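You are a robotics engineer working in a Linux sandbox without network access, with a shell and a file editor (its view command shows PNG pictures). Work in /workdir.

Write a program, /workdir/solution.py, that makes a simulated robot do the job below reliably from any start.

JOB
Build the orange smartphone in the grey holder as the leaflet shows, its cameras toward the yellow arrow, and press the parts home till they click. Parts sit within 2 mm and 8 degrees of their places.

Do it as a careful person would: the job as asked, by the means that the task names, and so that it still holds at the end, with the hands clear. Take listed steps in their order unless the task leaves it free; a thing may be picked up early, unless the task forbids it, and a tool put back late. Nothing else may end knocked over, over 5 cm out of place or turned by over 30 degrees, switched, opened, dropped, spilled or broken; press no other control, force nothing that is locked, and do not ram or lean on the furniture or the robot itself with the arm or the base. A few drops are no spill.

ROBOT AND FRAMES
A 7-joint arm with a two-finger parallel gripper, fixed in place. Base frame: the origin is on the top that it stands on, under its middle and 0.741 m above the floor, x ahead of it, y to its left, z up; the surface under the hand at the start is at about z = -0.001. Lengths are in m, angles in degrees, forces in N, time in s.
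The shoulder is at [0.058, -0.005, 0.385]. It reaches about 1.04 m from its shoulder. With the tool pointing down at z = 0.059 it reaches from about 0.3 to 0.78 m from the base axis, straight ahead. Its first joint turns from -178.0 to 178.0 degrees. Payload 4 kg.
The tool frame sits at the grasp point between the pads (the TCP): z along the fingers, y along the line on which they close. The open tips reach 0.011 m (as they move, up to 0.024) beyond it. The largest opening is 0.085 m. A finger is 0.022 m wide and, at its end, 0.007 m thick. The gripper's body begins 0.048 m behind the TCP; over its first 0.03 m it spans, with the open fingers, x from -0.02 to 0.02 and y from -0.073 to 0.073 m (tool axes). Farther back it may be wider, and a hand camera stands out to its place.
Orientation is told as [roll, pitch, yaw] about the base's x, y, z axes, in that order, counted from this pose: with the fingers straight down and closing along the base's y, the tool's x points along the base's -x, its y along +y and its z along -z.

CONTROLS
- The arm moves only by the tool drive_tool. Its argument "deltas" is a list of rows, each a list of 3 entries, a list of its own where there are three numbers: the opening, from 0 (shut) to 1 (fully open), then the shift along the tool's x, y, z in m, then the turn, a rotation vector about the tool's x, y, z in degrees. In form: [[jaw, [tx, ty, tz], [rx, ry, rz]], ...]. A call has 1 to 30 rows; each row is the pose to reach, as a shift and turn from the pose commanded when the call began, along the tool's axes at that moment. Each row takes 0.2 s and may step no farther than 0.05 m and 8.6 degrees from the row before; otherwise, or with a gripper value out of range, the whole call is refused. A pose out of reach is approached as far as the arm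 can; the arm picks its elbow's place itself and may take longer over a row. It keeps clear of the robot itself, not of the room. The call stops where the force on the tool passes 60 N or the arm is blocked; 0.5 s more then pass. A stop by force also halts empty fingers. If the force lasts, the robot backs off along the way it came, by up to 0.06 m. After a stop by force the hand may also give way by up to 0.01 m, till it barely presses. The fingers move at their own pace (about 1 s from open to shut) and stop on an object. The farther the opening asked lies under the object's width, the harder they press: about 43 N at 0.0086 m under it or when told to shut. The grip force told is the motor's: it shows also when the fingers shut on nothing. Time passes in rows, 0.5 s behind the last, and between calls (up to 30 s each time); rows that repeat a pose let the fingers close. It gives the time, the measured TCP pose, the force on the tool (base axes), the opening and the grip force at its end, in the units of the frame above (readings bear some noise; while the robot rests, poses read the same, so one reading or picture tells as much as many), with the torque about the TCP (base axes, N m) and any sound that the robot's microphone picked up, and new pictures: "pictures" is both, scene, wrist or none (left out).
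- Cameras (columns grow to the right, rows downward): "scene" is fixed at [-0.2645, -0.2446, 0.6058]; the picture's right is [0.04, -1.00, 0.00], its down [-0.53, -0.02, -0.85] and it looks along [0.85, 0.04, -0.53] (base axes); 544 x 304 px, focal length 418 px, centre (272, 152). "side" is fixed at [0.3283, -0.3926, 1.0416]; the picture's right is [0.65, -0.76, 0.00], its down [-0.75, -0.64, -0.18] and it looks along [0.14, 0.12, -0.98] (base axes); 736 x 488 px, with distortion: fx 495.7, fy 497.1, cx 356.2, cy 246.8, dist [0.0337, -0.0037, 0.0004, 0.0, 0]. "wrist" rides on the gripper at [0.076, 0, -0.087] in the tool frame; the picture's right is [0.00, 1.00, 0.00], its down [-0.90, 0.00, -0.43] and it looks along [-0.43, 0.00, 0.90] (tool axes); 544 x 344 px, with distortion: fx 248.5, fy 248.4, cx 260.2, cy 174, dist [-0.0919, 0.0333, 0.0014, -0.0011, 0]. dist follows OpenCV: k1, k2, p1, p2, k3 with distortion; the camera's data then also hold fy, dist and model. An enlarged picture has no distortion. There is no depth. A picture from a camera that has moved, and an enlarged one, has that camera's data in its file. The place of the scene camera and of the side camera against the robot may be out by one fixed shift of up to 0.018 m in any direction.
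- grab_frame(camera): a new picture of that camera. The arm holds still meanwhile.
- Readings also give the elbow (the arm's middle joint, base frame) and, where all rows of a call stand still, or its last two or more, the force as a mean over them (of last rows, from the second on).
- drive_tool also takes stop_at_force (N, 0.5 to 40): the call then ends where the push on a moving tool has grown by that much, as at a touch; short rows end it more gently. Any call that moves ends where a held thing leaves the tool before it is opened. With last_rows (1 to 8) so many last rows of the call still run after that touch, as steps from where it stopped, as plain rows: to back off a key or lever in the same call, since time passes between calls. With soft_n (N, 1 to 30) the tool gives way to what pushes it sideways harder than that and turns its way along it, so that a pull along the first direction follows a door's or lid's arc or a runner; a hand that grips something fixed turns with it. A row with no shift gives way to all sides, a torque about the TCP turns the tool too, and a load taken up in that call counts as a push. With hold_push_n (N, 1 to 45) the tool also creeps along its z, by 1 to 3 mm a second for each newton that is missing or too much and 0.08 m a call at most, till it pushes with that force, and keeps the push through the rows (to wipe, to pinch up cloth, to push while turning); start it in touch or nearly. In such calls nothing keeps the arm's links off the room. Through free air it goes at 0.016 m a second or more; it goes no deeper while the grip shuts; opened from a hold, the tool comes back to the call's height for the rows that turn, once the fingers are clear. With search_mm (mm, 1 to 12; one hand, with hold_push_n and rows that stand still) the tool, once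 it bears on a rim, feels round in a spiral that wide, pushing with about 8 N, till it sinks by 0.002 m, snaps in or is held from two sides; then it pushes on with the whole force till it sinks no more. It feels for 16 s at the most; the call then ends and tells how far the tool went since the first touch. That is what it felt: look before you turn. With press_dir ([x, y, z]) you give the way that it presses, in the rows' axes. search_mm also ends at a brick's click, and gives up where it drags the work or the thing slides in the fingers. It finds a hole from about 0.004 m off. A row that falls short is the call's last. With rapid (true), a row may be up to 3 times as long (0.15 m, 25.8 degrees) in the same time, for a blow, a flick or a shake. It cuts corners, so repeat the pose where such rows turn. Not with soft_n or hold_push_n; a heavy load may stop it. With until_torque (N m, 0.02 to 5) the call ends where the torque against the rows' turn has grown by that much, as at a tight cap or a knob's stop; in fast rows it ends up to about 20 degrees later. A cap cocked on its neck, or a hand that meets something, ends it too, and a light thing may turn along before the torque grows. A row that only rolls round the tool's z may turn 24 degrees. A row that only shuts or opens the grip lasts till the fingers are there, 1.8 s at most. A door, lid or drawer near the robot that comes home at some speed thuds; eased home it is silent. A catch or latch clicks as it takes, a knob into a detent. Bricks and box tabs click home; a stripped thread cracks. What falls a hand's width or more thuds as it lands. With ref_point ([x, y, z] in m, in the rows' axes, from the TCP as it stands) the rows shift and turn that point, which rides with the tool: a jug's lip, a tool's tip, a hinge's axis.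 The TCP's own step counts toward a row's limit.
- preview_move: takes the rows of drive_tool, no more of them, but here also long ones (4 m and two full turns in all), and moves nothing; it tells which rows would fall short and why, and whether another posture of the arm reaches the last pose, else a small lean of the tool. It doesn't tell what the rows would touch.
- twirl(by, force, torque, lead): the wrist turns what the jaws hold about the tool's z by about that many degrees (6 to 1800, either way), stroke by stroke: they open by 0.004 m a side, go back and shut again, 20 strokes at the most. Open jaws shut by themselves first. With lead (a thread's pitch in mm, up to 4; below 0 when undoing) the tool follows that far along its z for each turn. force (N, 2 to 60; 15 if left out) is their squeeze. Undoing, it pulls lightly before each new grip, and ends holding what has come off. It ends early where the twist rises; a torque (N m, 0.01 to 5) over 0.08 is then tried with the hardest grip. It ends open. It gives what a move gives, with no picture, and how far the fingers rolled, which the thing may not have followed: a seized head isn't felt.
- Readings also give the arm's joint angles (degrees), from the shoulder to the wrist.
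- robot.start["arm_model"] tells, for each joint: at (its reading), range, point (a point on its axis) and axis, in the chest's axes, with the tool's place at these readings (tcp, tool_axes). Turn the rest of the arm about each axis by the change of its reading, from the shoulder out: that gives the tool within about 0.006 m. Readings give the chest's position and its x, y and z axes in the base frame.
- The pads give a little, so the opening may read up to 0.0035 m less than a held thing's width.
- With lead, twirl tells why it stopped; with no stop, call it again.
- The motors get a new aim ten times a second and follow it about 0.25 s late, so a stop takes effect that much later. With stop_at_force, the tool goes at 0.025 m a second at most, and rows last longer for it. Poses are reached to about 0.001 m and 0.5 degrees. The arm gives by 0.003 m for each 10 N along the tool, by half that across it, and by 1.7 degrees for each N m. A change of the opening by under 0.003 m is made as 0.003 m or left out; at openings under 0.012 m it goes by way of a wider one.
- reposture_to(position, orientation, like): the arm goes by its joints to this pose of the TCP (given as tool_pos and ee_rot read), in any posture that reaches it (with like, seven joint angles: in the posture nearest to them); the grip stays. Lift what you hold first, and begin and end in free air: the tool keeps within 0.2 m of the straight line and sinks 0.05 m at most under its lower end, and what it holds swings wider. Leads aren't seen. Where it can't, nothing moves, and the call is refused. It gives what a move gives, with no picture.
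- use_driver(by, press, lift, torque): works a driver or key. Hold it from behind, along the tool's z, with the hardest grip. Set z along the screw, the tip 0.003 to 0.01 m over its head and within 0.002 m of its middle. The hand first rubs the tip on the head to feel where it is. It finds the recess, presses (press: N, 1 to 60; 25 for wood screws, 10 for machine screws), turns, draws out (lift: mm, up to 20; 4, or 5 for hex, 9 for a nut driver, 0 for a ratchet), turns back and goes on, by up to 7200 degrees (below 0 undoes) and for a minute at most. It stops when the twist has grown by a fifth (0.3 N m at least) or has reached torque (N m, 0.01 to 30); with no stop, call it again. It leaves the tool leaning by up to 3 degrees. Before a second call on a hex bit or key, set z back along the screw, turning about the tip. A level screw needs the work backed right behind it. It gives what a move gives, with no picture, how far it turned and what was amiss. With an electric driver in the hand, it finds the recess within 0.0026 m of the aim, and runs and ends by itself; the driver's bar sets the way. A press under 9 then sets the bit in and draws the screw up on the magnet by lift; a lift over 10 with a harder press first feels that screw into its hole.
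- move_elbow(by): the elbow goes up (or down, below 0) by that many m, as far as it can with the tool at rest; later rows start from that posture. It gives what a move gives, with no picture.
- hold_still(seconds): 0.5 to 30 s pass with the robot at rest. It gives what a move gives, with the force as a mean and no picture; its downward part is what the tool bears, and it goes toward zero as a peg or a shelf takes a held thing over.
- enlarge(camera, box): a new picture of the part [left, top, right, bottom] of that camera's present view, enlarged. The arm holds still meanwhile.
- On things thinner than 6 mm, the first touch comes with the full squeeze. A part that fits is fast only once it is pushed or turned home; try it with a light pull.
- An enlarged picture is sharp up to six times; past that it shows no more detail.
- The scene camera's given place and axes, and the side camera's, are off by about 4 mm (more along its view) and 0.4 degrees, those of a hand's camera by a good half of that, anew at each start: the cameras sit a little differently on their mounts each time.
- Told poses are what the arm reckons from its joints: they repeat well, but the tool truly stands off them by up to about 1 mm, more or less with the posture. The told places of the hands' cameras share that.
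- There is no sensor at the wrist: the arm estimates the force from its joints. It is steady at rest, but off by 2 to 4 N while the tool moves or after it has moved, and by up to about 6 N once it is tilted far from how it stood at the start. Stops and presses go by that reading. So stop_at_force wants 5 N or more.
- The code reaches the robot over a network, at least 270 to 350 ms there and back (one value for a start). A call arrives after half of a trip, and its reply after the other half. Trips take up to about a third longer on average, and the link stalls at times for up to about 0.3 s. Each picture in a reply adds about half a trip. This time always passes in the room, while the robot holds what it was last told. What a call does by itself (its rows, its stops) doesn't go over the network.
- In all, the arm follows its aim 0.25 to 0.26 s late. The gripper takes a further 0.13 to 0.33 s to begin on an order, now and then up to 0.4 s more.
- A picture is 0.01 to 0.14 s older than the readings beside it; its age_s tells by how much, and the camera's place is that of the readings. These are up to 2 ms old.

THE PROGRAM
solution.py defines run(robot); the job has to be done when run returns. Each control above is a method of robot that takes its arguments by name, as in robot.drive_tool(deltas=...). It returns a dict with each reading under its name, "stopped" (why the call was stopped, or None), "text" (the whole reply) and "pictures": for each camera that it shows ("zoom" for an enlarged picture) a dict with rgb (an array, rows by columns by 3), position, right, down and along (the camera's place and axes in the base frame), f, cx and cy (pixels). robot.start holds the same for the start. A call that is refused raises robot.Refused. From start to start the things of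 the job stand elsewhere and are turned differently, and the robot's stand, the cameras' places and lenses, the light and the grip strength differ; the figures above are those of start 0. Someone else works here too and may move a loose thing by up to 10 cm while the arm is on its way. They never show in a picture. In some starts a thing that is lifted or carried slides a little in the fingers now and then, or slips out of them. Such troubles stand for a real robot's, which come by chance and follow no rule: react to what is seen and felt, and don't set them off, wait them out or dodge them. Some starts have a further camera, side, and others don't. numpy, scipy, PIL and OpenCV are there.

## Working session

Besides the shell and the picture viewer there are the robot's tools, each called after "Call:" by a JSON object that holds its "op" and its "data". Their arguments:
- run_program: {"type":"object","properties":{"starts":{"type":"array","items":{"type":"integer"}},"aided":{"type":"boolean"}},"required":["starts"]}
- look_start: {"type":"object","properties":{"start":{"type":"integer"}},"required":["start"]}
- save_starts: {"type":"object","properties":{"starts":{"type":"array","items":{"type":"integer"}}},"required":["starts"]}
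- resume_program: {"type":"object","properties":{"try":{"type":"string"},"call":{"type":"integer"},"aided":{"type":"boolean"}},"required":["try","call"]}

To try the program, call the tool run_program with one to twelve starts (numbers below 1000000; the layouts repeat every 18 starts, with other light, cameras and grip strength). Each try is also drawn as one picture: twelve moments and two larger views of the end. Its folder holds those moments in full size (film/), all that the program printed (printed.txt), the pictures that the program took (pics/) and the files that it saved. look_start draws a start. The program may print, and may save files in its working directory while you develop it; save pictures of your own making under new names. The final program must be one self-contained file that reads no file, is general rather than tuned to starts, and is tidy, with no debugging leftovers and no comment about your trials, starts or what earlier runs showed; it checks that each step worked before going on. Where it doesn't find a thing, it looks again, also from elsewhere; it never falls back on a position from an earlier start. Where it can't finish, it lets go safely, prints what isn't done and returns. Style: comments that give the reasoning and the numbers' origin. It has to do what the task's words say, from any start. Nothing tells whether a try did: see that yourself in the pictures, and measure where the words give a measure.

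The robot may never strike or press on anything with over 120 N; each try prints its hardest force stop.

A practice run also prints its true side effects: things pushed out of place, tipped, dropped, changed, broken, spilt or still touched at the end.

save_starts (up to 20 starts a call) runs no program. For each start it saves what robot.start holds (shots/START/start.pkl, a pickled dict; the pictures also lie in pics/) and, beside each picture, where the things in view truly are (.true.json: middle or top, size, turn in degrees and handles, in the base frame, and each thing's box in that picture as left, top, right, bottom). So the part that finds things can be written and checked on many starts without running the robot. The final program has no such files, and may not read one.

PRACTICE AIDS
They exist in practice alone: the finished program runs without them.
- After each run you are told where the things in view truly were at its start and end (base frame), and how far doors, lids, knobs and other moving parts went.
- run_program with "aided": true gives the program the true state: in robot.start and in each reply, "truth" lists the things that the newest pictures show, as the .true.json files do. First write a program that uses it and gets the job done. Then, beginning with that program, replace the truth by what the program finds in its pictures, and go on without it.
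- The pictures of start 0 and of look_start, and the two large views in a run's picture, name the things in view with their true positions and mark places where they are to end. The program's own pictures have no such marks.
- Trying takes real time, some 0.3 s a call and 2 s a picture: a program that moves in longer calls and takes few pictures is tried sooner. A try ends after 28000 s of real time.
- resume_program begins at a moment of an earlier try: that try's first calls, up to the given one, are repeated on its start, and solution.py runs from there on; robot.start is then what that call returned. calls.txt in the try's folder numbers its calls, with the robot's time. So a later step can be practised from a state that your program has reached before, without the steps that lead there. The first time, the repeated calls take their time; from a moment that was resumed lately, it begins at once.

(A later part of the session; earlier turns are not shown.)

Call:
{"op": "run_program", "data": {"starts": [50,47,48,39,56,57,58,59,60,61,62,63], "aided": true}}

```text
start 50: the program ran to its end; ended at 809 s after 429 calls; force stops 0; side effects: none; picture: runs/063_start50/film.png
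truly, at the start (base frame, m): small phone frame middle [0.363, 0.162, 0.011], turned -136.0 degrees; phone earpiece middle [0.509, 0.053, 0.011], turned -136.0 degrees; headphone jack middle [0.574, 0.116, 0.011], turned -136.0 degrees; sim reader middle [0.454, 0.174, 0.011], turned -136.0 degrees; memory card reader middle [0.487, 0.206, 0.011], turned -136.0 degrees; vibration motor middle [0.416, 0.213, 0.011], turned -136.0 degrees; phone loudspeaker middle [0.252, -0.123, 0.011], turned -136.0 degrees; rear camera middle [0.476, 0.021, 0.012], turned -136.0 degrees; front camera middle [0.543, 0.085, 0.011], turned -136.0 degrees; small main board middle [0.448, 0.077, 0.011], turned -136.0 degrees; large shield middle [0.498, 0.125, 0.011], turned -136.0 degrees; small shield middle [0.534, 0.16, 0.011], turned -136.0 degrees; charging port board middle [0.409, 0.276, 0.011], turned -136.0 degrees; small phone battery middle [0.195, -0.074, 0.012], turned -136.0 degrees; wide board bracket middle [0.162, 0.08, 0.001], turned -120.0 degrees; narrow antenna bracket middle [0.34, -0.247, 0.008], turned -136.0 degrees
truly, at the end (base frame, m): small phone frame middle [0.363, 0.162, 0.011], turned -136.0 degrees; phone earpiece middle [0.509, 0.053, 0.011], turned -136.0 degrees; headphone jack middle [0.574, 0.116, 0.011], turned -136.0 degrees; sim reader middle [0.454, 0.174, 0.011], turned -136.0 degrees; memory card reader middle [0.487, 0.206, 0.011], turned -136.0 degrees; vibration motor middle [0.416, 0.213, 0.011], turned -136.0 degrees; phone loudspeaker middle [0.252, -0.123, 0.011], turned -136.0 degrees; rear camera middle [0.476, 0.021, 0.012], turned -136.0 degrees; front camera middle [0.543, 0.085, 0.011], turned -136.0 degrees; small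 main board middle [0.448, 0.077, 0.011], turned -136.0 degrees; large shield middle [0.498, 0.125, 0.011], turned -136.0 degrees; small shield middle [0.534, 0.16, 0.011], turned -136.0 degrees; charging port board middle [0.409, 0.276, 0.011], turned -136.0 degrees; small phone battery middle [0.195, -0.074, 0.012], turned -136.0 degrees; wide board bracket middle [0.162, 0.08, 0.001], turned -120.0 degrees; narrow antenna bracket middle [0.34, -0.247, 0.008], turned -136.0 degrees
calls 429 real 806 cpu 96

start 47: the program ran to its end; ended at 1069 s after 490 calls; force stops 0; side effects: none; picture: runs/063_start47/film.png
truly, at the start (base frame, m): small phone frame middle [0.187, -0.353, 0.013], turned -69.0 degrees; phone earpiece middle [0.345, -0.261, 0.013], turned -69.0 degrees; headphone jack middle [0.313, -0.177, 0.013], turned -69.0 degrees; sim reader middle [0.212, -0.264, 0.013], turned -69.0 degrees; memory card reader middle [0.196, -0.221, 0.013], turned -69.0 degrees; vibration motor middle [0.161, -0.283, 0.013], turned -69.0 degrees; phone loudspeaker middle [0.217, -0.581, 0.013], turned -89.0 degrees; rear camera middle [0.361, -0.304, 0.013], turned -69.0 degrees; front camera middle [0.328, -0.218, 0.013], turned -69.0 degrees; small main board middle [0.299, -0.308, 0.012], turned -69.0 degrees; large shield middle [0.274, -0.243, 0.012], turned -69.0 degrees; small shield middle [0.256, -0.196, 0.012], turned -69.0 degrees; charging port board middle [0.101, -0.266, 0.013], turned -69.0 degrees; small phone battery middle [0.142, -0.59, 0.013], turned -89.0 degrees; wide board bracket middle [0.34, -0.354, 0.004], turned 31.0 degrees; narrow antenna bracket middle [0.367, -0.599, 0.01], turned -89.0 degrees
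truly, at the end (base frame, m): small phone frame middle [0.187, -0.353, 0.013], turned -69.0 degrees; phone earpiece middle [0.345, -0.261, 0.013], turned -69.0 degrees; headphone jack middle [0.313, -0.177, 0.013], turned -69.0 degrees; sim reader middle [0.212, -0.264, 0.013], turned -69.0 degrees; memory card reader middle [0.196, -0.221, 0.013], turned -69.0 degrees; vibration motor middle [0.161, -0.283, 0.013], turned -69.0 degrees; phone loudspeaker middle [0.217, -0.582, 0.013], turned -88.0 degrees; rear camera middle [0.361, -0.304, 0.013], turned -69.0 degrees; front camera middle [0.328, -0.218, 0.013], turned -69.0 degrees; small main board middle [0.299, -0.308, 0.012], turned -69.0 degrees; large shield middle [0.274, -0.243, 0.012], turned -69.0 degrees; small shield middle [0.256, -0.196, 0.012], turned -69.0 degrees; charging port board middle [0.101, -0.266, 0.013], turned -69.0 degrees; small phone battery middle [0.142, -0.592, 0.013], turned -88.0 degrees; wide board bracket middle [0.34, -0.354, 0.004], turned 31.0 degrees; narrow antenna bracket middle [0.367, -0.6, 0.01], turned -88.0 degrees
calls 490 real 969 cpu 104

start 48: the program ran to its end; ended at 2190 s after 915 calls; force stops 0; side effects: none; picture: runs/063_start48/film.png
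truly, at the start (base frame, m): small phone frame middle [0.293, 0.1, 0.007], turned -136.0 degrees; phone earpiece middle [0.44, -0.008, 0.007], turned -136.0 degrees; headphone jack middle [0.505, 0.055, 0.007], turned -136.0 degrees; sim reader middle [0.384, 0.112, 0.007], turned -136.0 degrees; memory card reader middle [0.417, 0.145, 0.007], turned -136.0 degrees; vibration motor middle [0.346, 0.152, 0.007], turned -136.0 degrees; phone loudspeaker middle [0.213, -0.181, 0.007], turned -136.0 degrees; rear camera middle [0.408, -0.04, 0.008], turned -136.0 degrees; front camera middle [0.473, 0.024, 0.007], turned -136.0 degrees; small main board middle [0.378, 0.016, 0.006], turned -136.0 degrees; large shield middle [0.428, 0.065, 0.006], turned -136.0 degrees; small shield middle [0.464, 0.1, 0.006], turned -136.0 degrees; charging port board middle [0.338, 0.214, 0.007], turned -136.0 degrees; small phone battery middle [0.156, -0.132, 0.007], turned -136.0 degrees; wide board bracket middle [0.156, -0.385, 0.002], turned 175.0 degrees; narrow antenna bracket middle [0.302, -0.303, 0.004], turned -136.0 degrees
truly, at the end (base frame, m): small phone frame middle [0.332, -0.125, 0.02], turned -137.0 degrees; phone earpiece middle [0.44, -0.008, 0.007], turned -136.0 degrees; headphone jack middle [0.349, -0.176, 0.023], turned -137.0 degrees; sim reader middle [0.32, -0.143, 0.022], turned -137.0 degrees; memory card reader middle [0.417, 0.145, 0.007], turned -136.0 degrees; vibration motor middle [0.346, 0.152, 0.007], turned -136.0 degrees; phone loudspeaker middle [0.314, -0.175, 0.006], turned -6.0 degrees; rear camera middle [0.408, -0.04, 0.008], turned -136.0 degrees; front camera middle [0.473, 0.024, 0.007], turned -136.0 degrees; small main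 board middle [0.378, 0.016, 0.006], turned -136.0 degrees; large shield middle [0.428, 0.065, 0.006], turned -136.0 degrees; small shield middle [0.444, -0.104, 0.001], turned -127.0 degrees; charging port board middle [0.338, 0.214, 0.007], turned -136.0 degrees; small phone battery middle [0.156, -0.132, 0.007], turned -136.0 degrees; wide board bracket middle [0.156, -0.385, 0.002], turned 175.0 degrees; narrow antenna bracket middle [0.302, -0.303, 0.004], turned -136.0 degrees
calls 916 real 2704 cpu 980

start 39: the program ran to its end; ended at 1539 s after 774 calls; force stops 0; side effects: none; picture: runs/063_start39/film.png
truly, at the start (base frame, m): small phone frame middle [0.315, 0.206, 0.008], turned -117.0 degrees; phone earpiece middle [0.489, 0.153, 0.008], turned -117.0 degrees; headphone jack middle [0.529, 0.233, 0.009], turned -117.0 degrees; sim reader middle [0.397, 0.248, 0.008], turned -117.0 degrees; memory card reader middle [0.418, 0.289, 0.008], turned -117.0 degrees; phone loudspeaker middle [0.309, -0.073, 0.009], turned -123.0 degrees; rear camera middle [0.469, 0.111, 0.009], turned -117.0 degrees; front camera middle [0.51, 0.194, 0.009], turned -117.0 degrees; small main board middle [0.423, 0.154, 0.008], turned -117.0 degrees; large shield middle [0.454, 0.217, 0.008], turned -117.0 degrees; small shield middle [0.477, 0.262, 0.008], turned -117.0 degrees; charging port board middle [0.32, 0.329, 0.009], turned -117.0 degrees; small phone battery middle [0.242, -0.038, 0.009], turned -123.0 degrees; wide board bracket middle [0.491, -0.055, -0.002], turned -138.0 degrees; narrow antenna bracket middle [0.422, -0.174, 0.006], turned -123.0 degrees; orange phone cover middle [0.222, -0.208, -0.001], turned 74.0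 degrees
truly, at the end (base frame, m): small phone frame middle [0.391, 0.014, 0.021], turned -124.0 degrees; phone earpiece middle [0.436, -0.013, 0.024], turned -124.0 degrees; headphone jack middle [0.529, 0.233, 0.009], turned -117.0 degrees; sim reader middle [0.397, 0.248, 0.008], turned -117.0 degrees; memory card reader middle [0.366, 0.006, 0.024], turned -123.0 degrees; phone loudspeaker middle [0.309, -0.073, 0.009], turned -123.0 degrees; rear camera middle [0.469, 0.111, 0.009], turned -117.0 degrees; front camera middle [0.428, -0.025, 0.024], turned -34.0 degrees; small main board middle [0.423, 0.154, 0.008], turned -117.0 degrees; large shield middle [0.454, 0.217, 0.008], turned -117.0 degrees; small shield middle [0.477, 0.262, 0.008], turned -117.0 degrees; charging port board middle [0.32, 0.329, 0.009], turned -117.0 degrees; small phone battery middle [0.242, -0.038, 0.009], turned -123.0 degrees; wide board bracket middle [0.491, -0.055, -0.002], turned -138.0 degrees; narrow antenna bracket middle [0.422, -0.174, 0.006], turned -123.0 degrees; orange phone cover middle [0.222, -0.208, -0.001], turned 74.0 degrees
calls 774 real 1731 cpu 332

start 56: the program ran to its end; ended at 2226 s after 948 calls; force stops 0; side effects: none; picture: runs/063_start56/film.png
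truly, at the start (base frame, m): small phone frame middle [0.473, 0.099, 0.007], turned 3.0 degrees; phone earpiece middle [0.434, 0.278, 0.007], turned 3.0 degrees; headphone jack middle [0.344, 0.273, 0.007], turned 3.0 degrees; sim reader middle [0.397, 0.151, 0.007], turned 3.0 degrees; memory card reader middle [0.351, 0.148, 0.007], turned 3.0 degrees; vibration motor middle [0.399, 0.096, 0.007], turned 3.0 degrees; phone loudspeaker middle [0.706, 0.151, 0.007], turned -16.0 degrees; rear camera middle [0.48, 0.28, 0.007], turned 3.0 degrees; front camera middle [0.388, 0.275, 0.007], turned 3.0 degrees; small main board middle [0.465, 0.219, 0.006], turned 3.0 degrees; large shield middle [0.395, 0.216, 0.006], turned 3.0 degrees; small shield middle [0.345, 0.213, 0.006], turned 3.0 degrees; charging port board middle [0.364, 0.044, 0.007], turned 3.0 degrees; small phone battery middle [0.692, 0.077, 0.007], turned -16.0 degrees; wide board bracket middle [0.686, 0.257, 0.003], turned 145.0 degrees; narrow antenna bracket middle [0.768, 0.289, 0.004], turned -16.0 degrees
truly, at the end (base frame, m): small phone frame middle [0.607, 0.19, 0.02], turned -11.0 degrees; phone earpiece middle [0.615, 0.243, 0.022], turned -11.0 degrees; headphone jack middle [0.638, 0.235, 0.024], turned -16.0 degrees; sim reader middle [0.629, 0.192, 0.022], turned -11.0 degrees; memory card reader middle [0.624, 0.171, 0.022], turned -11.0 degrees; vibration motor middle [0.621, 0.155, 0.022], turned -10.0 degrees; phone loudspeaker middle [0.612, 0.138, 0.022], turned -11.0 degrees; rear camera middle [0.599, 0.244, 0.023], turned -10.0 degrees; front camera middle [0.629, 0.24, 0.022], turned -11.0 degrees; small main board middle [0.613, 0.221, 0.022], turned -11.0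 degrees; large shield middle [0.603, 0.223, 0.024], turned -11.0 degrees; small shield middle [0.624, 0.219, 0.024], turned -10.0 degrees; charging port board middle [0.587, 0.143, 0.023], turned -10.0 degrees; small phone battery middle [0.599, 0.181, 0.023], turned -11.0 degrees; wide board bracket middle [0.613, 0.221, 0.024], turned 169.0 degrees; narrow antenna bracket middle [0.768, 0.289, 0.004], turned -16.0 degrees
calls 949 real 2701 cpu 827

start 57: the program ran to its end; ended at 1621 s after 779 calls; force stops 0; side effects: none; picture: runs/063_start57/film.png
truly, at the start (base frame, m): small phone frame middle [0.315, 0.206, 0.006], turned -117.0 degrees; phone earpiece middle [0.489, 0.153, 0.006], turned -117.0 degrees; headphone jack middle [0.529, 0.233, 0.007], turned -117.0 degrees; sim reader middle [0.397, 0.248, 0.006], turned -117.0 degrees; memory card reader middle [0.418, 0.289, 0.006], turned -117.0 degrees; vibration motor middle [0.348, 0.272, 0.006], turned -117.0 degrees; phone loudspeaker middle [0.309, -0.073, 0.007], turned -123.0 degrees; rear camera middle [0.469, 0.111, 0.007], turned -117.0 degrees; front camera middle [0.51, 0.194, 0.006], turned -117.0 degrees; small main board middle [0.423, 0.154, 0.006], turned -117.0 degrees; large shield middle [0.454, 0.217, 0.006], turned -117.0 degrees; small shield middle [0.477, 0.262, 0.006], turned -117.0 degrees; charging port board middle [0.32, 0.329, 0.007], turned -117.0 degrees; small phone battery middle [0.242, -0.038, 0.007], turned -123.0 degrees; wide board bracket middle [0.491, -0.055, -0.004], turned -138.0 degrees; narrow antenna bracket middle [0.422, -0.174, 0.004], turned -123.0 degrees
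truly, at the end (base frame, m): small phone frame middle [0.391, 0.014, 0.019], turned -123.0 degrees; phone earpiece middle [0.436, -0.013, 0.022], turned -123.0 degrees; headphone jack middle [0.42, -0.031, 0.022], turned -123.0 degrees; sim reader middle [0.384, -0.006, 0.021], turned -124.0 degrees; memory card reader middle [0.365, 0.006, 0.021], turned -123.0 degrees; vibration motor middle [0.352, 0.014, 0.022], turned -124.0 degrees; phone loudspeaker middle [0.34, 0.029, 0.022], turned -123.0 degrees; rear camera middle [0.443, 0.002, 0.022], turned -123.0 degrees; front camera middle [0.428, -0.025, 0.022], turned -123.0 degrees; small main board middle [0.417, -0.003, 0.021], turned -123.0 degrees; large shield middle [0.423, 0.006, 0.023], turned -123.0 degrees; small shield middle [0.411, -0.012, 0.023], turned -124.0 degrees; charging port board middle [0.354, 0.051, 0.022], turned -122.0 degrees; small phone battery middle [0.385, 0.026, 0.022], turned -124.0 degrees; wide board bracket middle [0.417, -0.003, 0.024], turned -123.0 degrees; narrow antenna bracket middle [0.349, 0.042, 0.023], turned -124.0 degrees
calls 779 real 1654 cpu 123

start 58: the program ran to its end; ended at 1370 s after 675 calls; force stops 0; side effects: none; picture: runs/063_start58/film.png
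truly, at the start (base frame, m): small phone frame middle [0.199, -0.34, 0.01], turned -63.0 degrees; phone earpiece middle [0.346, -0.231, 0.01], turned -63.0 degrees; headphone jack middle [0.305, -0.151, 0.01], turned -63.0 degrees; sim reader middle [0.215, -0.249, 0.01], turned -63.0 degrees; memory card reader middle [0.194, -0.208, 0.01], turned -63.0 degrees; vibration motor middle [0.166, -0.274, 0.01], turned -63.0 degrees; phone loudspeaker middle [0.303, -0.548, 0.01], turned -85.0 degrees; rear camera middle [0.367, -0.272, 0.011], turned -63.0 degrees; front camera middle [0.325, -0.19, 0.01], turned -63.0 degrees; small main board middle [0.305, -0.283, 0.009], turned -63.0 degrees; large shield middle [0.273, -0.221, 0.01], turned -63.0 degrees; small shield middle [0.251, -0.176, 0.01], turned -63.0 degrees; charging port board middle [0.104, -0.263, 0.01], turned -63.0 degrees; small phone battery middle [0.229, -0.561, 0.01], turned -85.0 degrees; wide board bracket middle [0.248, -0.462, 0.005], turned 64.0 degrees; narrow antenna bracket middle [0.454, -0.556, 0.007], turned -85.0 degrees
truly, at the end (base frame, m): small phone frame middle [0.341, -0.428, 0.023], turned -83.0 degrees; phone earpiece middle [0.394, -0.419, 0.025], turned -83.0 degrees; headphone jack middle [0.393, -0.443, 0.026], turned -83.0 degrees; sim reader middle [0.349, -0.448, 0.025], turned -83.0 degrees; memory card reader middle [0.327, -0.451, 0.025], turned -83.0 degrees; vibration motor middle [0.312, -0.453, 0.025], turned -81.0 degrees; phone loudspeaker middle [0.293, -0.449, 0.026], turned -82.0 degrees; rear camera middle [0.389, -0.404, 0.026], turned -84.0 degrees; front camera middle [0.395, -0.433, 0.026], turned -84.0 degrees; small main board middle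 [0.372, -0.424, 0.025], turned -83.0 degrees; large shield middle [0.371, -0.414, 0.027], turned -83.0 degrees; small shield middle [0.339, -0.336, -0.001], turned -65.0 degrees; charging port board middle [0.29, -0.424, 0.026], turned -83.0 degrees; small phone battery middle [0.229, -0.561, 0.01], turned -85.0 degrees; wide board bracket middle [0.248, -0.462, 0.005], turned 64.0 degrees; narrow antenna bracket middle [0.454, -0.556, 0.007], turned -85.0 degrees
calls 675 real 1400 cpu 172

start 59: the program ran to its end; ended at 1588 s after 801 calls; force stops 0; side effects: none; picture: runs/063_start59/film.png
truly, at the start (base frame, m): small phone frame middle [0.406, 0.135, 0.005], turned -123.0 degrees; phone earpiece middle [0.573, 0.062, 0.005], turned -123.0 degrees; headphone jack middle [0.622, 0.137, 0.005], turned -123.0 degrees; sim reader middle [0.493, 0.167, 0.005], turned -123.0 degrees; memory card reader middle [0.518, 0.206, 0.005], turned -123.0 degrees; vibration motor middle [0.447, 0.197, 0.005], turned -123.0 degrees; phone loudspeaker middle [0.268, -0.075, 0.005], turned -137.0 degrees; rear camera middle [0.548, 0.023, 0.006], turned -123.0 degrees; front camera middle [0.598, 0.1, 0.005], turned -123.0 degrees; small main board middle [0.508, 0.071, 0.004], turned -123.0 degrees; large shield middle [0.546, 0.13, 0.004], turned -123.0 degrees; small shield middle [0.573, 0.172, 0.004], turned -123.0 degrees; charging port board middle [0.425, 0.256, 0.005], turned -123.0 degrees; small phone battery middle [0.211, -0.025, 0.005], turned -137.0 degrees; wide board bracket middle [0.229, 0.088, -0.006], turned -169.0 degrees; narrow antenna bracket middle [0.354, -0.2, 0.002], turned -137.0 degrees
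truly, at the end (base frame, m): small phone frame middle [0.367, -0.023, 0.018], turned -133.0 degrees; phone earpiece middle [0.407, -0.058, 0.02], turned -133.0 degrees; headphone jack middle [0.389, -0.074, 0.021], turned -131.0 degrees; sim reader middle [0.358, -0.043, 0.02], turned -133.0 degrees; memory card reader middle [0.341, -0.028, 0.02], turned -133.0 degrees; vibration motor middle [0.33, -0.017, 0.02], turned -136.0 degrees; phone loudspeaker middle [0.321, 0.0, 0.021], turned -133.0 degrees; front camera middle [0.398, -0.068, 0.021], turned -133.0 degrees; small main board middle [0.391, -0.045, 0.02], turned -133.0 degrees; large shield middle [0.398, -0.037, 0.022], turned -132.0 degrees; small shield middle [0.383, -0.053, 0.022], turned -134.0 degrees; charging port board middle [0.338, 0.018, 0.021], turned -133.0 degrees; small phone battery middle [0.364, -0.012, 0.021], turned -133.0 degrees; wide board bracket middle [0.391, -0.045, 0.022], turned -133.0 degrees; narrow antenna bracket middle [0.331, 0.01, 0.022], turned -133.0 degrees; orange phone cover middle [0.367, -0.023, 0.022], turned -133.0 degrees
calls 801 real 1642 cpu 113

start 60: the program ran to its end; ended at 1695 s after 856 calls; force stops 0; side effects: none; picture: runs/063_start60/film.png
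truly, at the start (base frame, m): small phone frame middle [0.39, 0.209, 0.011], turned -122.0 degrees; phone earpiece middle [0.558, 0.138, 0.011], turned -122.0 degrees; headphone jack middle [0.606, 0.214, 0.011], turned -122.0 degrees; sim reader middle [0.476, 0.242, 0.011], turned -122.0 degrees; memory card reader middle [0.501, 0.281, 0.011], turned -122.0 degrees; vibration motor middle [0.43, 0.271, 0.011], turned -122.0 degrees; phone loudspeaker middle [0.302, -0.062, 0.011], turned -124.0 degrees; rear camera middle [0.533, 0.099, 0.012], turned -122.0 degrees; front camera middle [0.583, 0.177, 0.011], turned -122.0 degrees; small main board middle [0.492, 0.146, 0.011], turned -122.0 degrees; large shield middle [0.53, 0.205, 0.011], turned -122.0 degrees; small shield middle [0.557, 0.248, 0.011], turned -122.0 degrees; charging port board middle [0.408, 0.33, 0.011], turned -122.0 degrees; small phone battery middle [0.236, -0.026, 0.012], turned -124.0 degrees; wide board bracket middle [0.403, -0.065, 0.006], turned 4.0 degrees; narrow antenna bracket middle [0.414, -0.164, 0.008], turned -124.0 degrees
truly, at the end (base frame, m): small phone frame middle [0.382, 0.035, 0.024], turned -124.0 degrees; phone earpiece middle [0.427, 0.008, 0.026], turned -124.0 degrees; headphone jack middle [0.411, -0.011, 0.027], turned -124.0 degrees; sim reader middle [0.375, 0.015, 0.026], turned -124.0 degrees; memory card reader middle [0.357, 0.027, 0.026], turned -124.0 degrees; vibration motor middle [0.344, 0.036, 0.026], turned -124.0 degrees; phone loudspeaker middle [0.332, 0.051, 0.027], turned -124.0 degrees; rear camera middle [0.435, 0.022, 0.027], turned -124.0 degrees; front camera middle [0.419, -0.004, 0.027], turned -124.0 degrees; small main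 board middle [0.408, 0.018, 0.026], turned -124.0 degrees; large shield middle [0.414, 0.027, 0.028], turned -124.0 degrees; small shield middle [0.402, 0.009, 0.028], turned -123.0 degrees; charging port board middle [0.347, 0.072, 0.027], turned -124.0 degrees; small phone battery middle [0.377, 0.047, 0.027], turned -124.0 degrees; wide board bracket middle [0.408, 0.018, 0.028], turned 56.0 degrees; narrow antenna bracket middle [0.341, 0.063, 0.028], turned -124.0 degrees
calls 856 real 1753 cpu 129

start 61: the program ran to its end; ended at 1620 s after 825 calls; force stops 0; side effects: none; picture: runs/063_start61/film.png
truly, at the start (base frame, m): small phone frame middle [0.394, -0.125, 0.006], turned -54.0 degrees; phone earpiece middle [0.522, 0.006, 0.006], turned -54.0 degrees; headphone jack middle [0.468, 0.078, 0.006], turned -54.0 degrees; sim reader middle [0.395, -0.033, 0.006], turned -54.0 degrees; memory card reader middle [0.368, 0.004, 0.006], turned -54.0 degrees; vibration motor middle [0.351, -0.066, 0.006], turned -54.0 degrees; phone loudspeaker middle [0.596, -0.332, 0.006], turned -55.0 degrees; rear camera middle [0.549, -0.031, 0.006], turned -54.0 degrees; front camera middle [0.494, 0.043, 0.006], turned -54.0 degrees; small main board middle [0.49, -0.052, 0.005], turned -54.0 degrees; large shield middle [0.448, 0.004, 0.005], turned -54.0 degrees; small shield middle [0.419, 0.044, 0.005], turned -54.0 degrees; charging port board middle [0.288, -0.065, 0.006], turned -54.0 degrees; small phone battery middle [0.539, -0.38, 0.006], turned -55.0 degrees; wide board bracket middle [0.453, -0.272, -0.005], turned -25.0 degrees; narrow antenna bracket middle [0.732, -0.263, 0.003], turned -55.0 degrees
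truly, at the end (base frame, m): small phone frame middle [0.591, -0.189, 0.019], turned -44.0 degrees; phone earpiece middle [0.626, -0.149, 0.021], turned -44.0 degrees; headphone jack middle [0.641, -0.168, 0.021], turned -44.0 degrees; sim reader middle [0.61, -0.199, 0.021], turned -45.0 degrees; memory card reader middle [0.595, -0.214, 0.021], turned -44.0 degrees; vibration motor middle [0.583, -0.226, 0.021], turned -42.0 degrees; phone loudspeaker middle [0.567, -0.235, 0.021], turned -44.0 degrees; rear camera middle [0.614, -0.14, 0.022], turned -46.0 degrees; front camera middle [0.637, -0.159, 0.021], turned -45.0 degrees; small main board middle [0.613, -0.166, 0.021], turned -45.0 degrees; large shield middle [0.605, -0.159, 0.023], turned -44.0 degrees; small shield middle [0.621, -0.174, 0.023], turned -44.0 degrees; charging port board middle [0.549, -0.217, 0.022], turned -44.0 degrees; small phone battery middle [0.579, -0.192, 0.022], turned -45.0 degrees; wide board bracket middle [0.613, -0.166, 0.023], turned -45.0 degrees; narrow antenna bracket middle [0.556, -0.224, 0.023], turned -44.0 degrees
calls 825 real 1715 cpu 129

start 62: the program ran to its end; ended at 1465 s after 751 calls; force stops 0; side effects: none; picture: runs/063_start62/film.png
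truly, at the start (base frame, m): small phone frame middle [0.406, 0.128, 0.006], turned -6.0 degrees; phone earpiece middle [0.397, 0.31, 0.006], turned -6.0 degrees; headphone jack middle [0.307, 0.32, 0.007], turned -6.0 degrees; sim reader middle [0.339, 0.191, 0.006], turned -6.0 degrees; memory card reader middle [0.293, 0.196, 0.006], turned -6.0 degrees; vibration motor middle [0.333, 0.136, 0.006], turned -6.0 degrees; phone loudspeaker middle [0.71, 0.199, 0.007], turned 12.0 degrees; rear camera middle [0.442, 0.305, 0.007], turned -6.0 degrees; front camera middle [0.351, 0.315, 0.007], turned -6.0 degrees; small main board middle [0.418, 0.247, 0.006], turned -6.0 degrees; large shield middle [0.348, 0.255, 0.006], turned -6.0 degrees; small shield middle [0.298, 0.261, 0.006], turned -6.0 degrees; charging port board middle [0.289, 0.091, 0.007], turned -6.0 degrees; small phone battery middle [0.732, 0.127, 0.007], turned 12.0 degrees; wide board bracket middle [0.506, 0.365, -0.004], turned -110.0 degrees; narrow antenna bracket middle [0.701, 0.351, 0.004], turned 12.0 degrees
truly, at the end (base frame, m): small phone frame middle [0.575, 0.286, 0.019], turned 3.0 degrees; phone earpiece middle [0.571, 0.338, 0.022], turned 2.0 degrees; headphone jack middle [0.595, 0.337, 0.022], turned 4.0 degrees; sim reader middle [0.596, 0.292, 0.022], turned 3.0 degrees; memory card reader middle [0.597, 0.27, 0.022], turned 3.0 degrees; vibration motor middle [0.598, 0.255, 0.022], turned 1.0 degrees; phone loudspeaker middle [0.593, 0.236, 0.022], turned 3.0 degrees; rear camera middle [0.555, 0.336, 0.023], turned 3.0 degrees; front camera middle [0.585, 0.339, 0.022], turned 2.0 degrees; small main board middle [0.574, 0.317, 0.021], turned 2.0 degrees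; large shield middle [0.564, 0.317, 0.023], turned 2.0 degrees; small shield middle [0.585, 0.317, 0.023], turned 3.0 degrees; charging port board middle [0.567, 0.235, 0.022], turned 3.0 degrees; small phone battery middle [0.569, 0.275, 0.022], turned 3.0 degrees; wide board bracket middle [0.574, 0.317, 0.024], turned -178.0 degrees; narrow antenna bracket middle [0.578, 0.236, 0.024], turned 2.0 degrees
calls 751 real 1509 cpu 89

start 63: the program ran to its end; ended at 1612 s after 809 calls; force stops 0; side effects: none; picture: runs/063_start63/film.png
truly, at the start (base frame, m): small phone frame middle [0.449, 0.058, 0.011], turned -137.0 degrees; phone earpiece middle [0.595, -0.052, 0.01], turned -137.0 degrees; headphone jack middle [0.66, 0.01, 0.011], turned -137.0 degrees; sim reader middle [0.541, 0.069, 0.01], turned -137.0 degrees; memory card reader middle [0.574, 0.1, 0.01], turned -137.0 degrees; vibration motor middle [0.503, 0.109, 0.01], turned -137.0 degrees; phone loudspeaker middle [0.254, -0.109, 0.011], turned -128.0 degrees; rear camera middle [0.561, -0.084, 0.011], turned -137.0 degrees; front camera middle [0.628, -0.021, 0.011], turned -137.0 degrees; small main board middle [0.533, -0.028, 0.01], turned -137.0 degrees; large shield middle [0.584, 0.02, 0.01], turned -137.0 degrees; small shield middle [0.62, 0.055, 0.01], turned -137.0 degrees; charging port board middle [0.496, 0.171, 0.011], turned -137.0 degrees; small phone battery middle [0.19, -0.069, 0.011], turned -128.0 degrees; wide board bracket middle [0.462, -0.058, 0.007], turned 90.0 degrees; narrow antenna bracket middle [0.359, -0.218, 0.008], turned -128.0 degrees
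truly, at the end (base frame, m): small phone frame middle [0.385, -0.068, 0.024], turned -136.0 degrees; phone earpiece middle [0.423, -0.105, 0.026], turned -136.0 degrees; headphone jack middle [0.403, -0.12, 0.026], turned -135.0 degrees; sim reader middle [0.374, -0.087, 0.026], turned -137.0 degrees; memory card reader middle [0.359, -0.071, 0.026], turned -136.0 degrees; vibration motor middle [0.348, -0.059, 0.026], turned -138.0 degrees; phone loudspeaker middle [0.34, -0.042, 0.026], turned -136.0 degrees; rear camera middle [0.433, -0.093, 0.027], turned -136.0 degrees; front camera middle [0.413, -0.115, 0.026], turned -136.0 degrees; small main board middle [0.406, -0.091, 0.026], turned -137.0 degrees; large shield middle [0.414, -0.084, 0.028], turned -137.0 degrees; small shield middle [0.398, -0.098, 0.028], turned -137.0 degrees; charging port board middle [0.358, -0.025, 0.026], turned -136.0 degrees; small phone battery middle [0.382, -0.056, 0.027], turned -136.0 degrees; wide board bracket middle [0.406, -0.091, 0.028], turned 44.0 degrees; narrow antenna bracket middle [0.351, -0.032, 0.028], turned -136.0 degrees
calls 809 real 1668 cpu 115
```

```bash
cd /workdir; python3 dev/s.py 063 | grep -E '!|NUDGE|pop|start|slide' | sed 's/ SURVEY.*//; s/.*The phone is built. !/BUILT /' | cut -c1-420 | grep -v '^063_start50\|^063_start47' | head -150; grep -h TEST runs/063_start50/log.txt runs/063_start47/log.txt
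```

```text
063_start39
327 vibration: (y180 d1) !vibration motor is not where it was
330 vibration: !vibration motor is not in sight
426 vibration: !vibration motor is not in sight
529 vibration: !vibration motor is not in sight
618 vibration: !vibration motor is not in sight
729 memory ca: S@734 (y180 s6) [-.1 .3 0] z-1.7 !T end VERDICT [] !calls 774 real 1731 cpu 332
063_start48
166 sim reade: S@173 z0.3 DRAG S@190 (y0 s3) !fingers missed sim reader
288 small shi: S@296 (y90) !frame is not where it was
314 small shi: (y90) !frame is not where it was
329 small shi: !small shield is not in sight
445 small shi: !small shield is not in sight
553 small shi: !small shield is not in sight
669 small shi: !small shield is not in sight
777 small shi: !small shield is not in sight
905 loudspeak: S@913 (y90 s12) back@915 (y90 s12 aside'tip0') !                                                        ^^^^^^^^^^ !calls 916 real 2704 cpu 980
063_start56
591 wide brac: (y-90) [.3 -.2 4] !T 622 headphone BAD (3.2, -0.4, -9, 16) z-0.0 NUDGE [.0 -.1 0] z-0.0 snap@30 ~0.8 !headphone jack has left its seat
642 headphone: S@676 (y-90 s-6 L-8) tilt15@678 (y-90 s-3 aside'tip-7') tilt15@685 (y-90 s-3 aside'tip-8') !arm stopped in row 1: held thing left tool; comman
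695 headphone: S@837 tilt90@839 z-1.5 DRAG !                                                        ^^^^^^^^^^ !calls 949 real 2701 cpu 827
063_start57
BUILT calls 779 real 1654 cpu 123
063_start58
160 headphone: (y-90) slide0.8 [.3 .3 0] z-1.5
266 rear came: (y0) slide1.4 ~0.8 [-.1 .1 -1] z-0.2 snap@20
540 small shi: (y0 s-6) !arm stopped in row 11: held thing left tool; comma
555 small shi: S@560 (y0 s-6) back@562 (y0 aside'tip0') !fingers missed small shield
569 small shi: (y-90 aside'tip0') back@571 (y-90 aside'tip0') !fingers missed small shield
582 small shi: (y-90 aside'tip0') back@584 (y-90 aside'tip0') !fingers missed small shield
591 small shi: (y0 aside'tip0') back@593 (y0 aside'tip0') z-3.5 DRAG S@602 (y0 s-6) back@604 (y0 aside'tip0') !fingers missed small shield
611 small shi: (y-90 aside'tip0') back@613 (y-90 aside'tip0') !fingers missed small shield
620 small shi: (y-90 aside'tip0') back@622 (y-90 aside'tip0') !fingers missed small shield
631 small shi: (y0 aside'tip0') back@633 (y0 aside'tip0') z-3.6 DRAG S@642 (y0 s-6) back@644 (y0 aside'tip0') !fingers missed small shield
654 small shi: (y-90 aside'tip0') back@656 (y-90 aside'tip0') !fingers missed small shield
664 small shi: (y-90 aside'tip0') back@666 (y-90 aside'tip0') !fingers missed small shield
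675 small shi: !ies') !calls 675 real 1400 cpu 172
063_start59
194 front cam: (y180 s6) slide1.0 ~1.0 [.5 .1 0] z-0.3 snap@12 ~0.7
530 battery: (y90) [-.3 .1 0] z-0.2 snap@18 pop@0 z-0.2 NUDGE [-.2 -.2 -0] z-0.3 snap@18
BUILT calls 801 real 1642 cpu 113
063_start60
714 orange co: (y90) slide1.6 [.2 -.6 -1] z-0.1 snap@17
783 fingerpri: (y0) slide2.0 [.4 .1 0] z-0.2 snap@11
BUILT calls 856 real 1753 cpu 129
063_start61
118 frame: (y90) !arm stopped in row 6: held thing left tool; comman
517 large shi: (y90) ~0.7 !T 534 headphone BAD (0.8, -0.4, -2, 15) !T 541 headphone ok (0.8, -0.4, 0, 0) [.1 .1 0] z-0.1 snap@14
BUILT calls 825 real 1715 cpu 129
063_start62
BUILT calls 751 real 1509 cpu 89
063_start63
625 narrow br: (y-90 d2) ~0.7 [-.0 .6 1] z-0.1 NUDGE [-.3 .3 0] z-0.2 snap@19
670 orange co: (y90 d2) slide1.2 [-.3 -.5 0] z-0.0 snap@18
BUILT calls 809 real 1668 cpu 115
   # TEST sensor (9, 0) 128!left 209!left 301!left 400!s not get to its aim
   # TEST sensor (1.5, 0) 137!miss 218!left 308! is not where it was 405!s not get to its aim
   # TEST sensor (3, 4) ok20N0.0 ok20N0.0 331!left 412!s not get to its aim
   # TEST sensor (1.5, 4) 166!miss 249!left 349!left 417!s not get to its aim
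   # TEST sensor (9, 4) ok27N0.0 ok30N2.2 353! is not where it was 422!s not get to its aim
   # TEST sensor (3, 8) ok20N0.0 ok19N0.0 395!s not get to its aim 427!s not get to its aim
   # TEST sensor (9, 0) 116!left 201!left ok38N0.0 ok34N0.0
   # TEST sensor (1.5, 0) 124!left 210!miss 310!left 415!left
   # TEST sensor (3, 4) ok18N0.0 227!miss ok23N0.0 ok18N0.0
   # TEST sensor (1.5, 4) 157!left 244!miss 348!left 446!left
   # TEST sensor (9, 4) ok37N0.0 ok36N0.0 ok34N0.0 ok37N0.0
   # TEST sensor (3, 8) ok17N0.0 ok23N0.0 ok20N0.0 ok22N0.0
```

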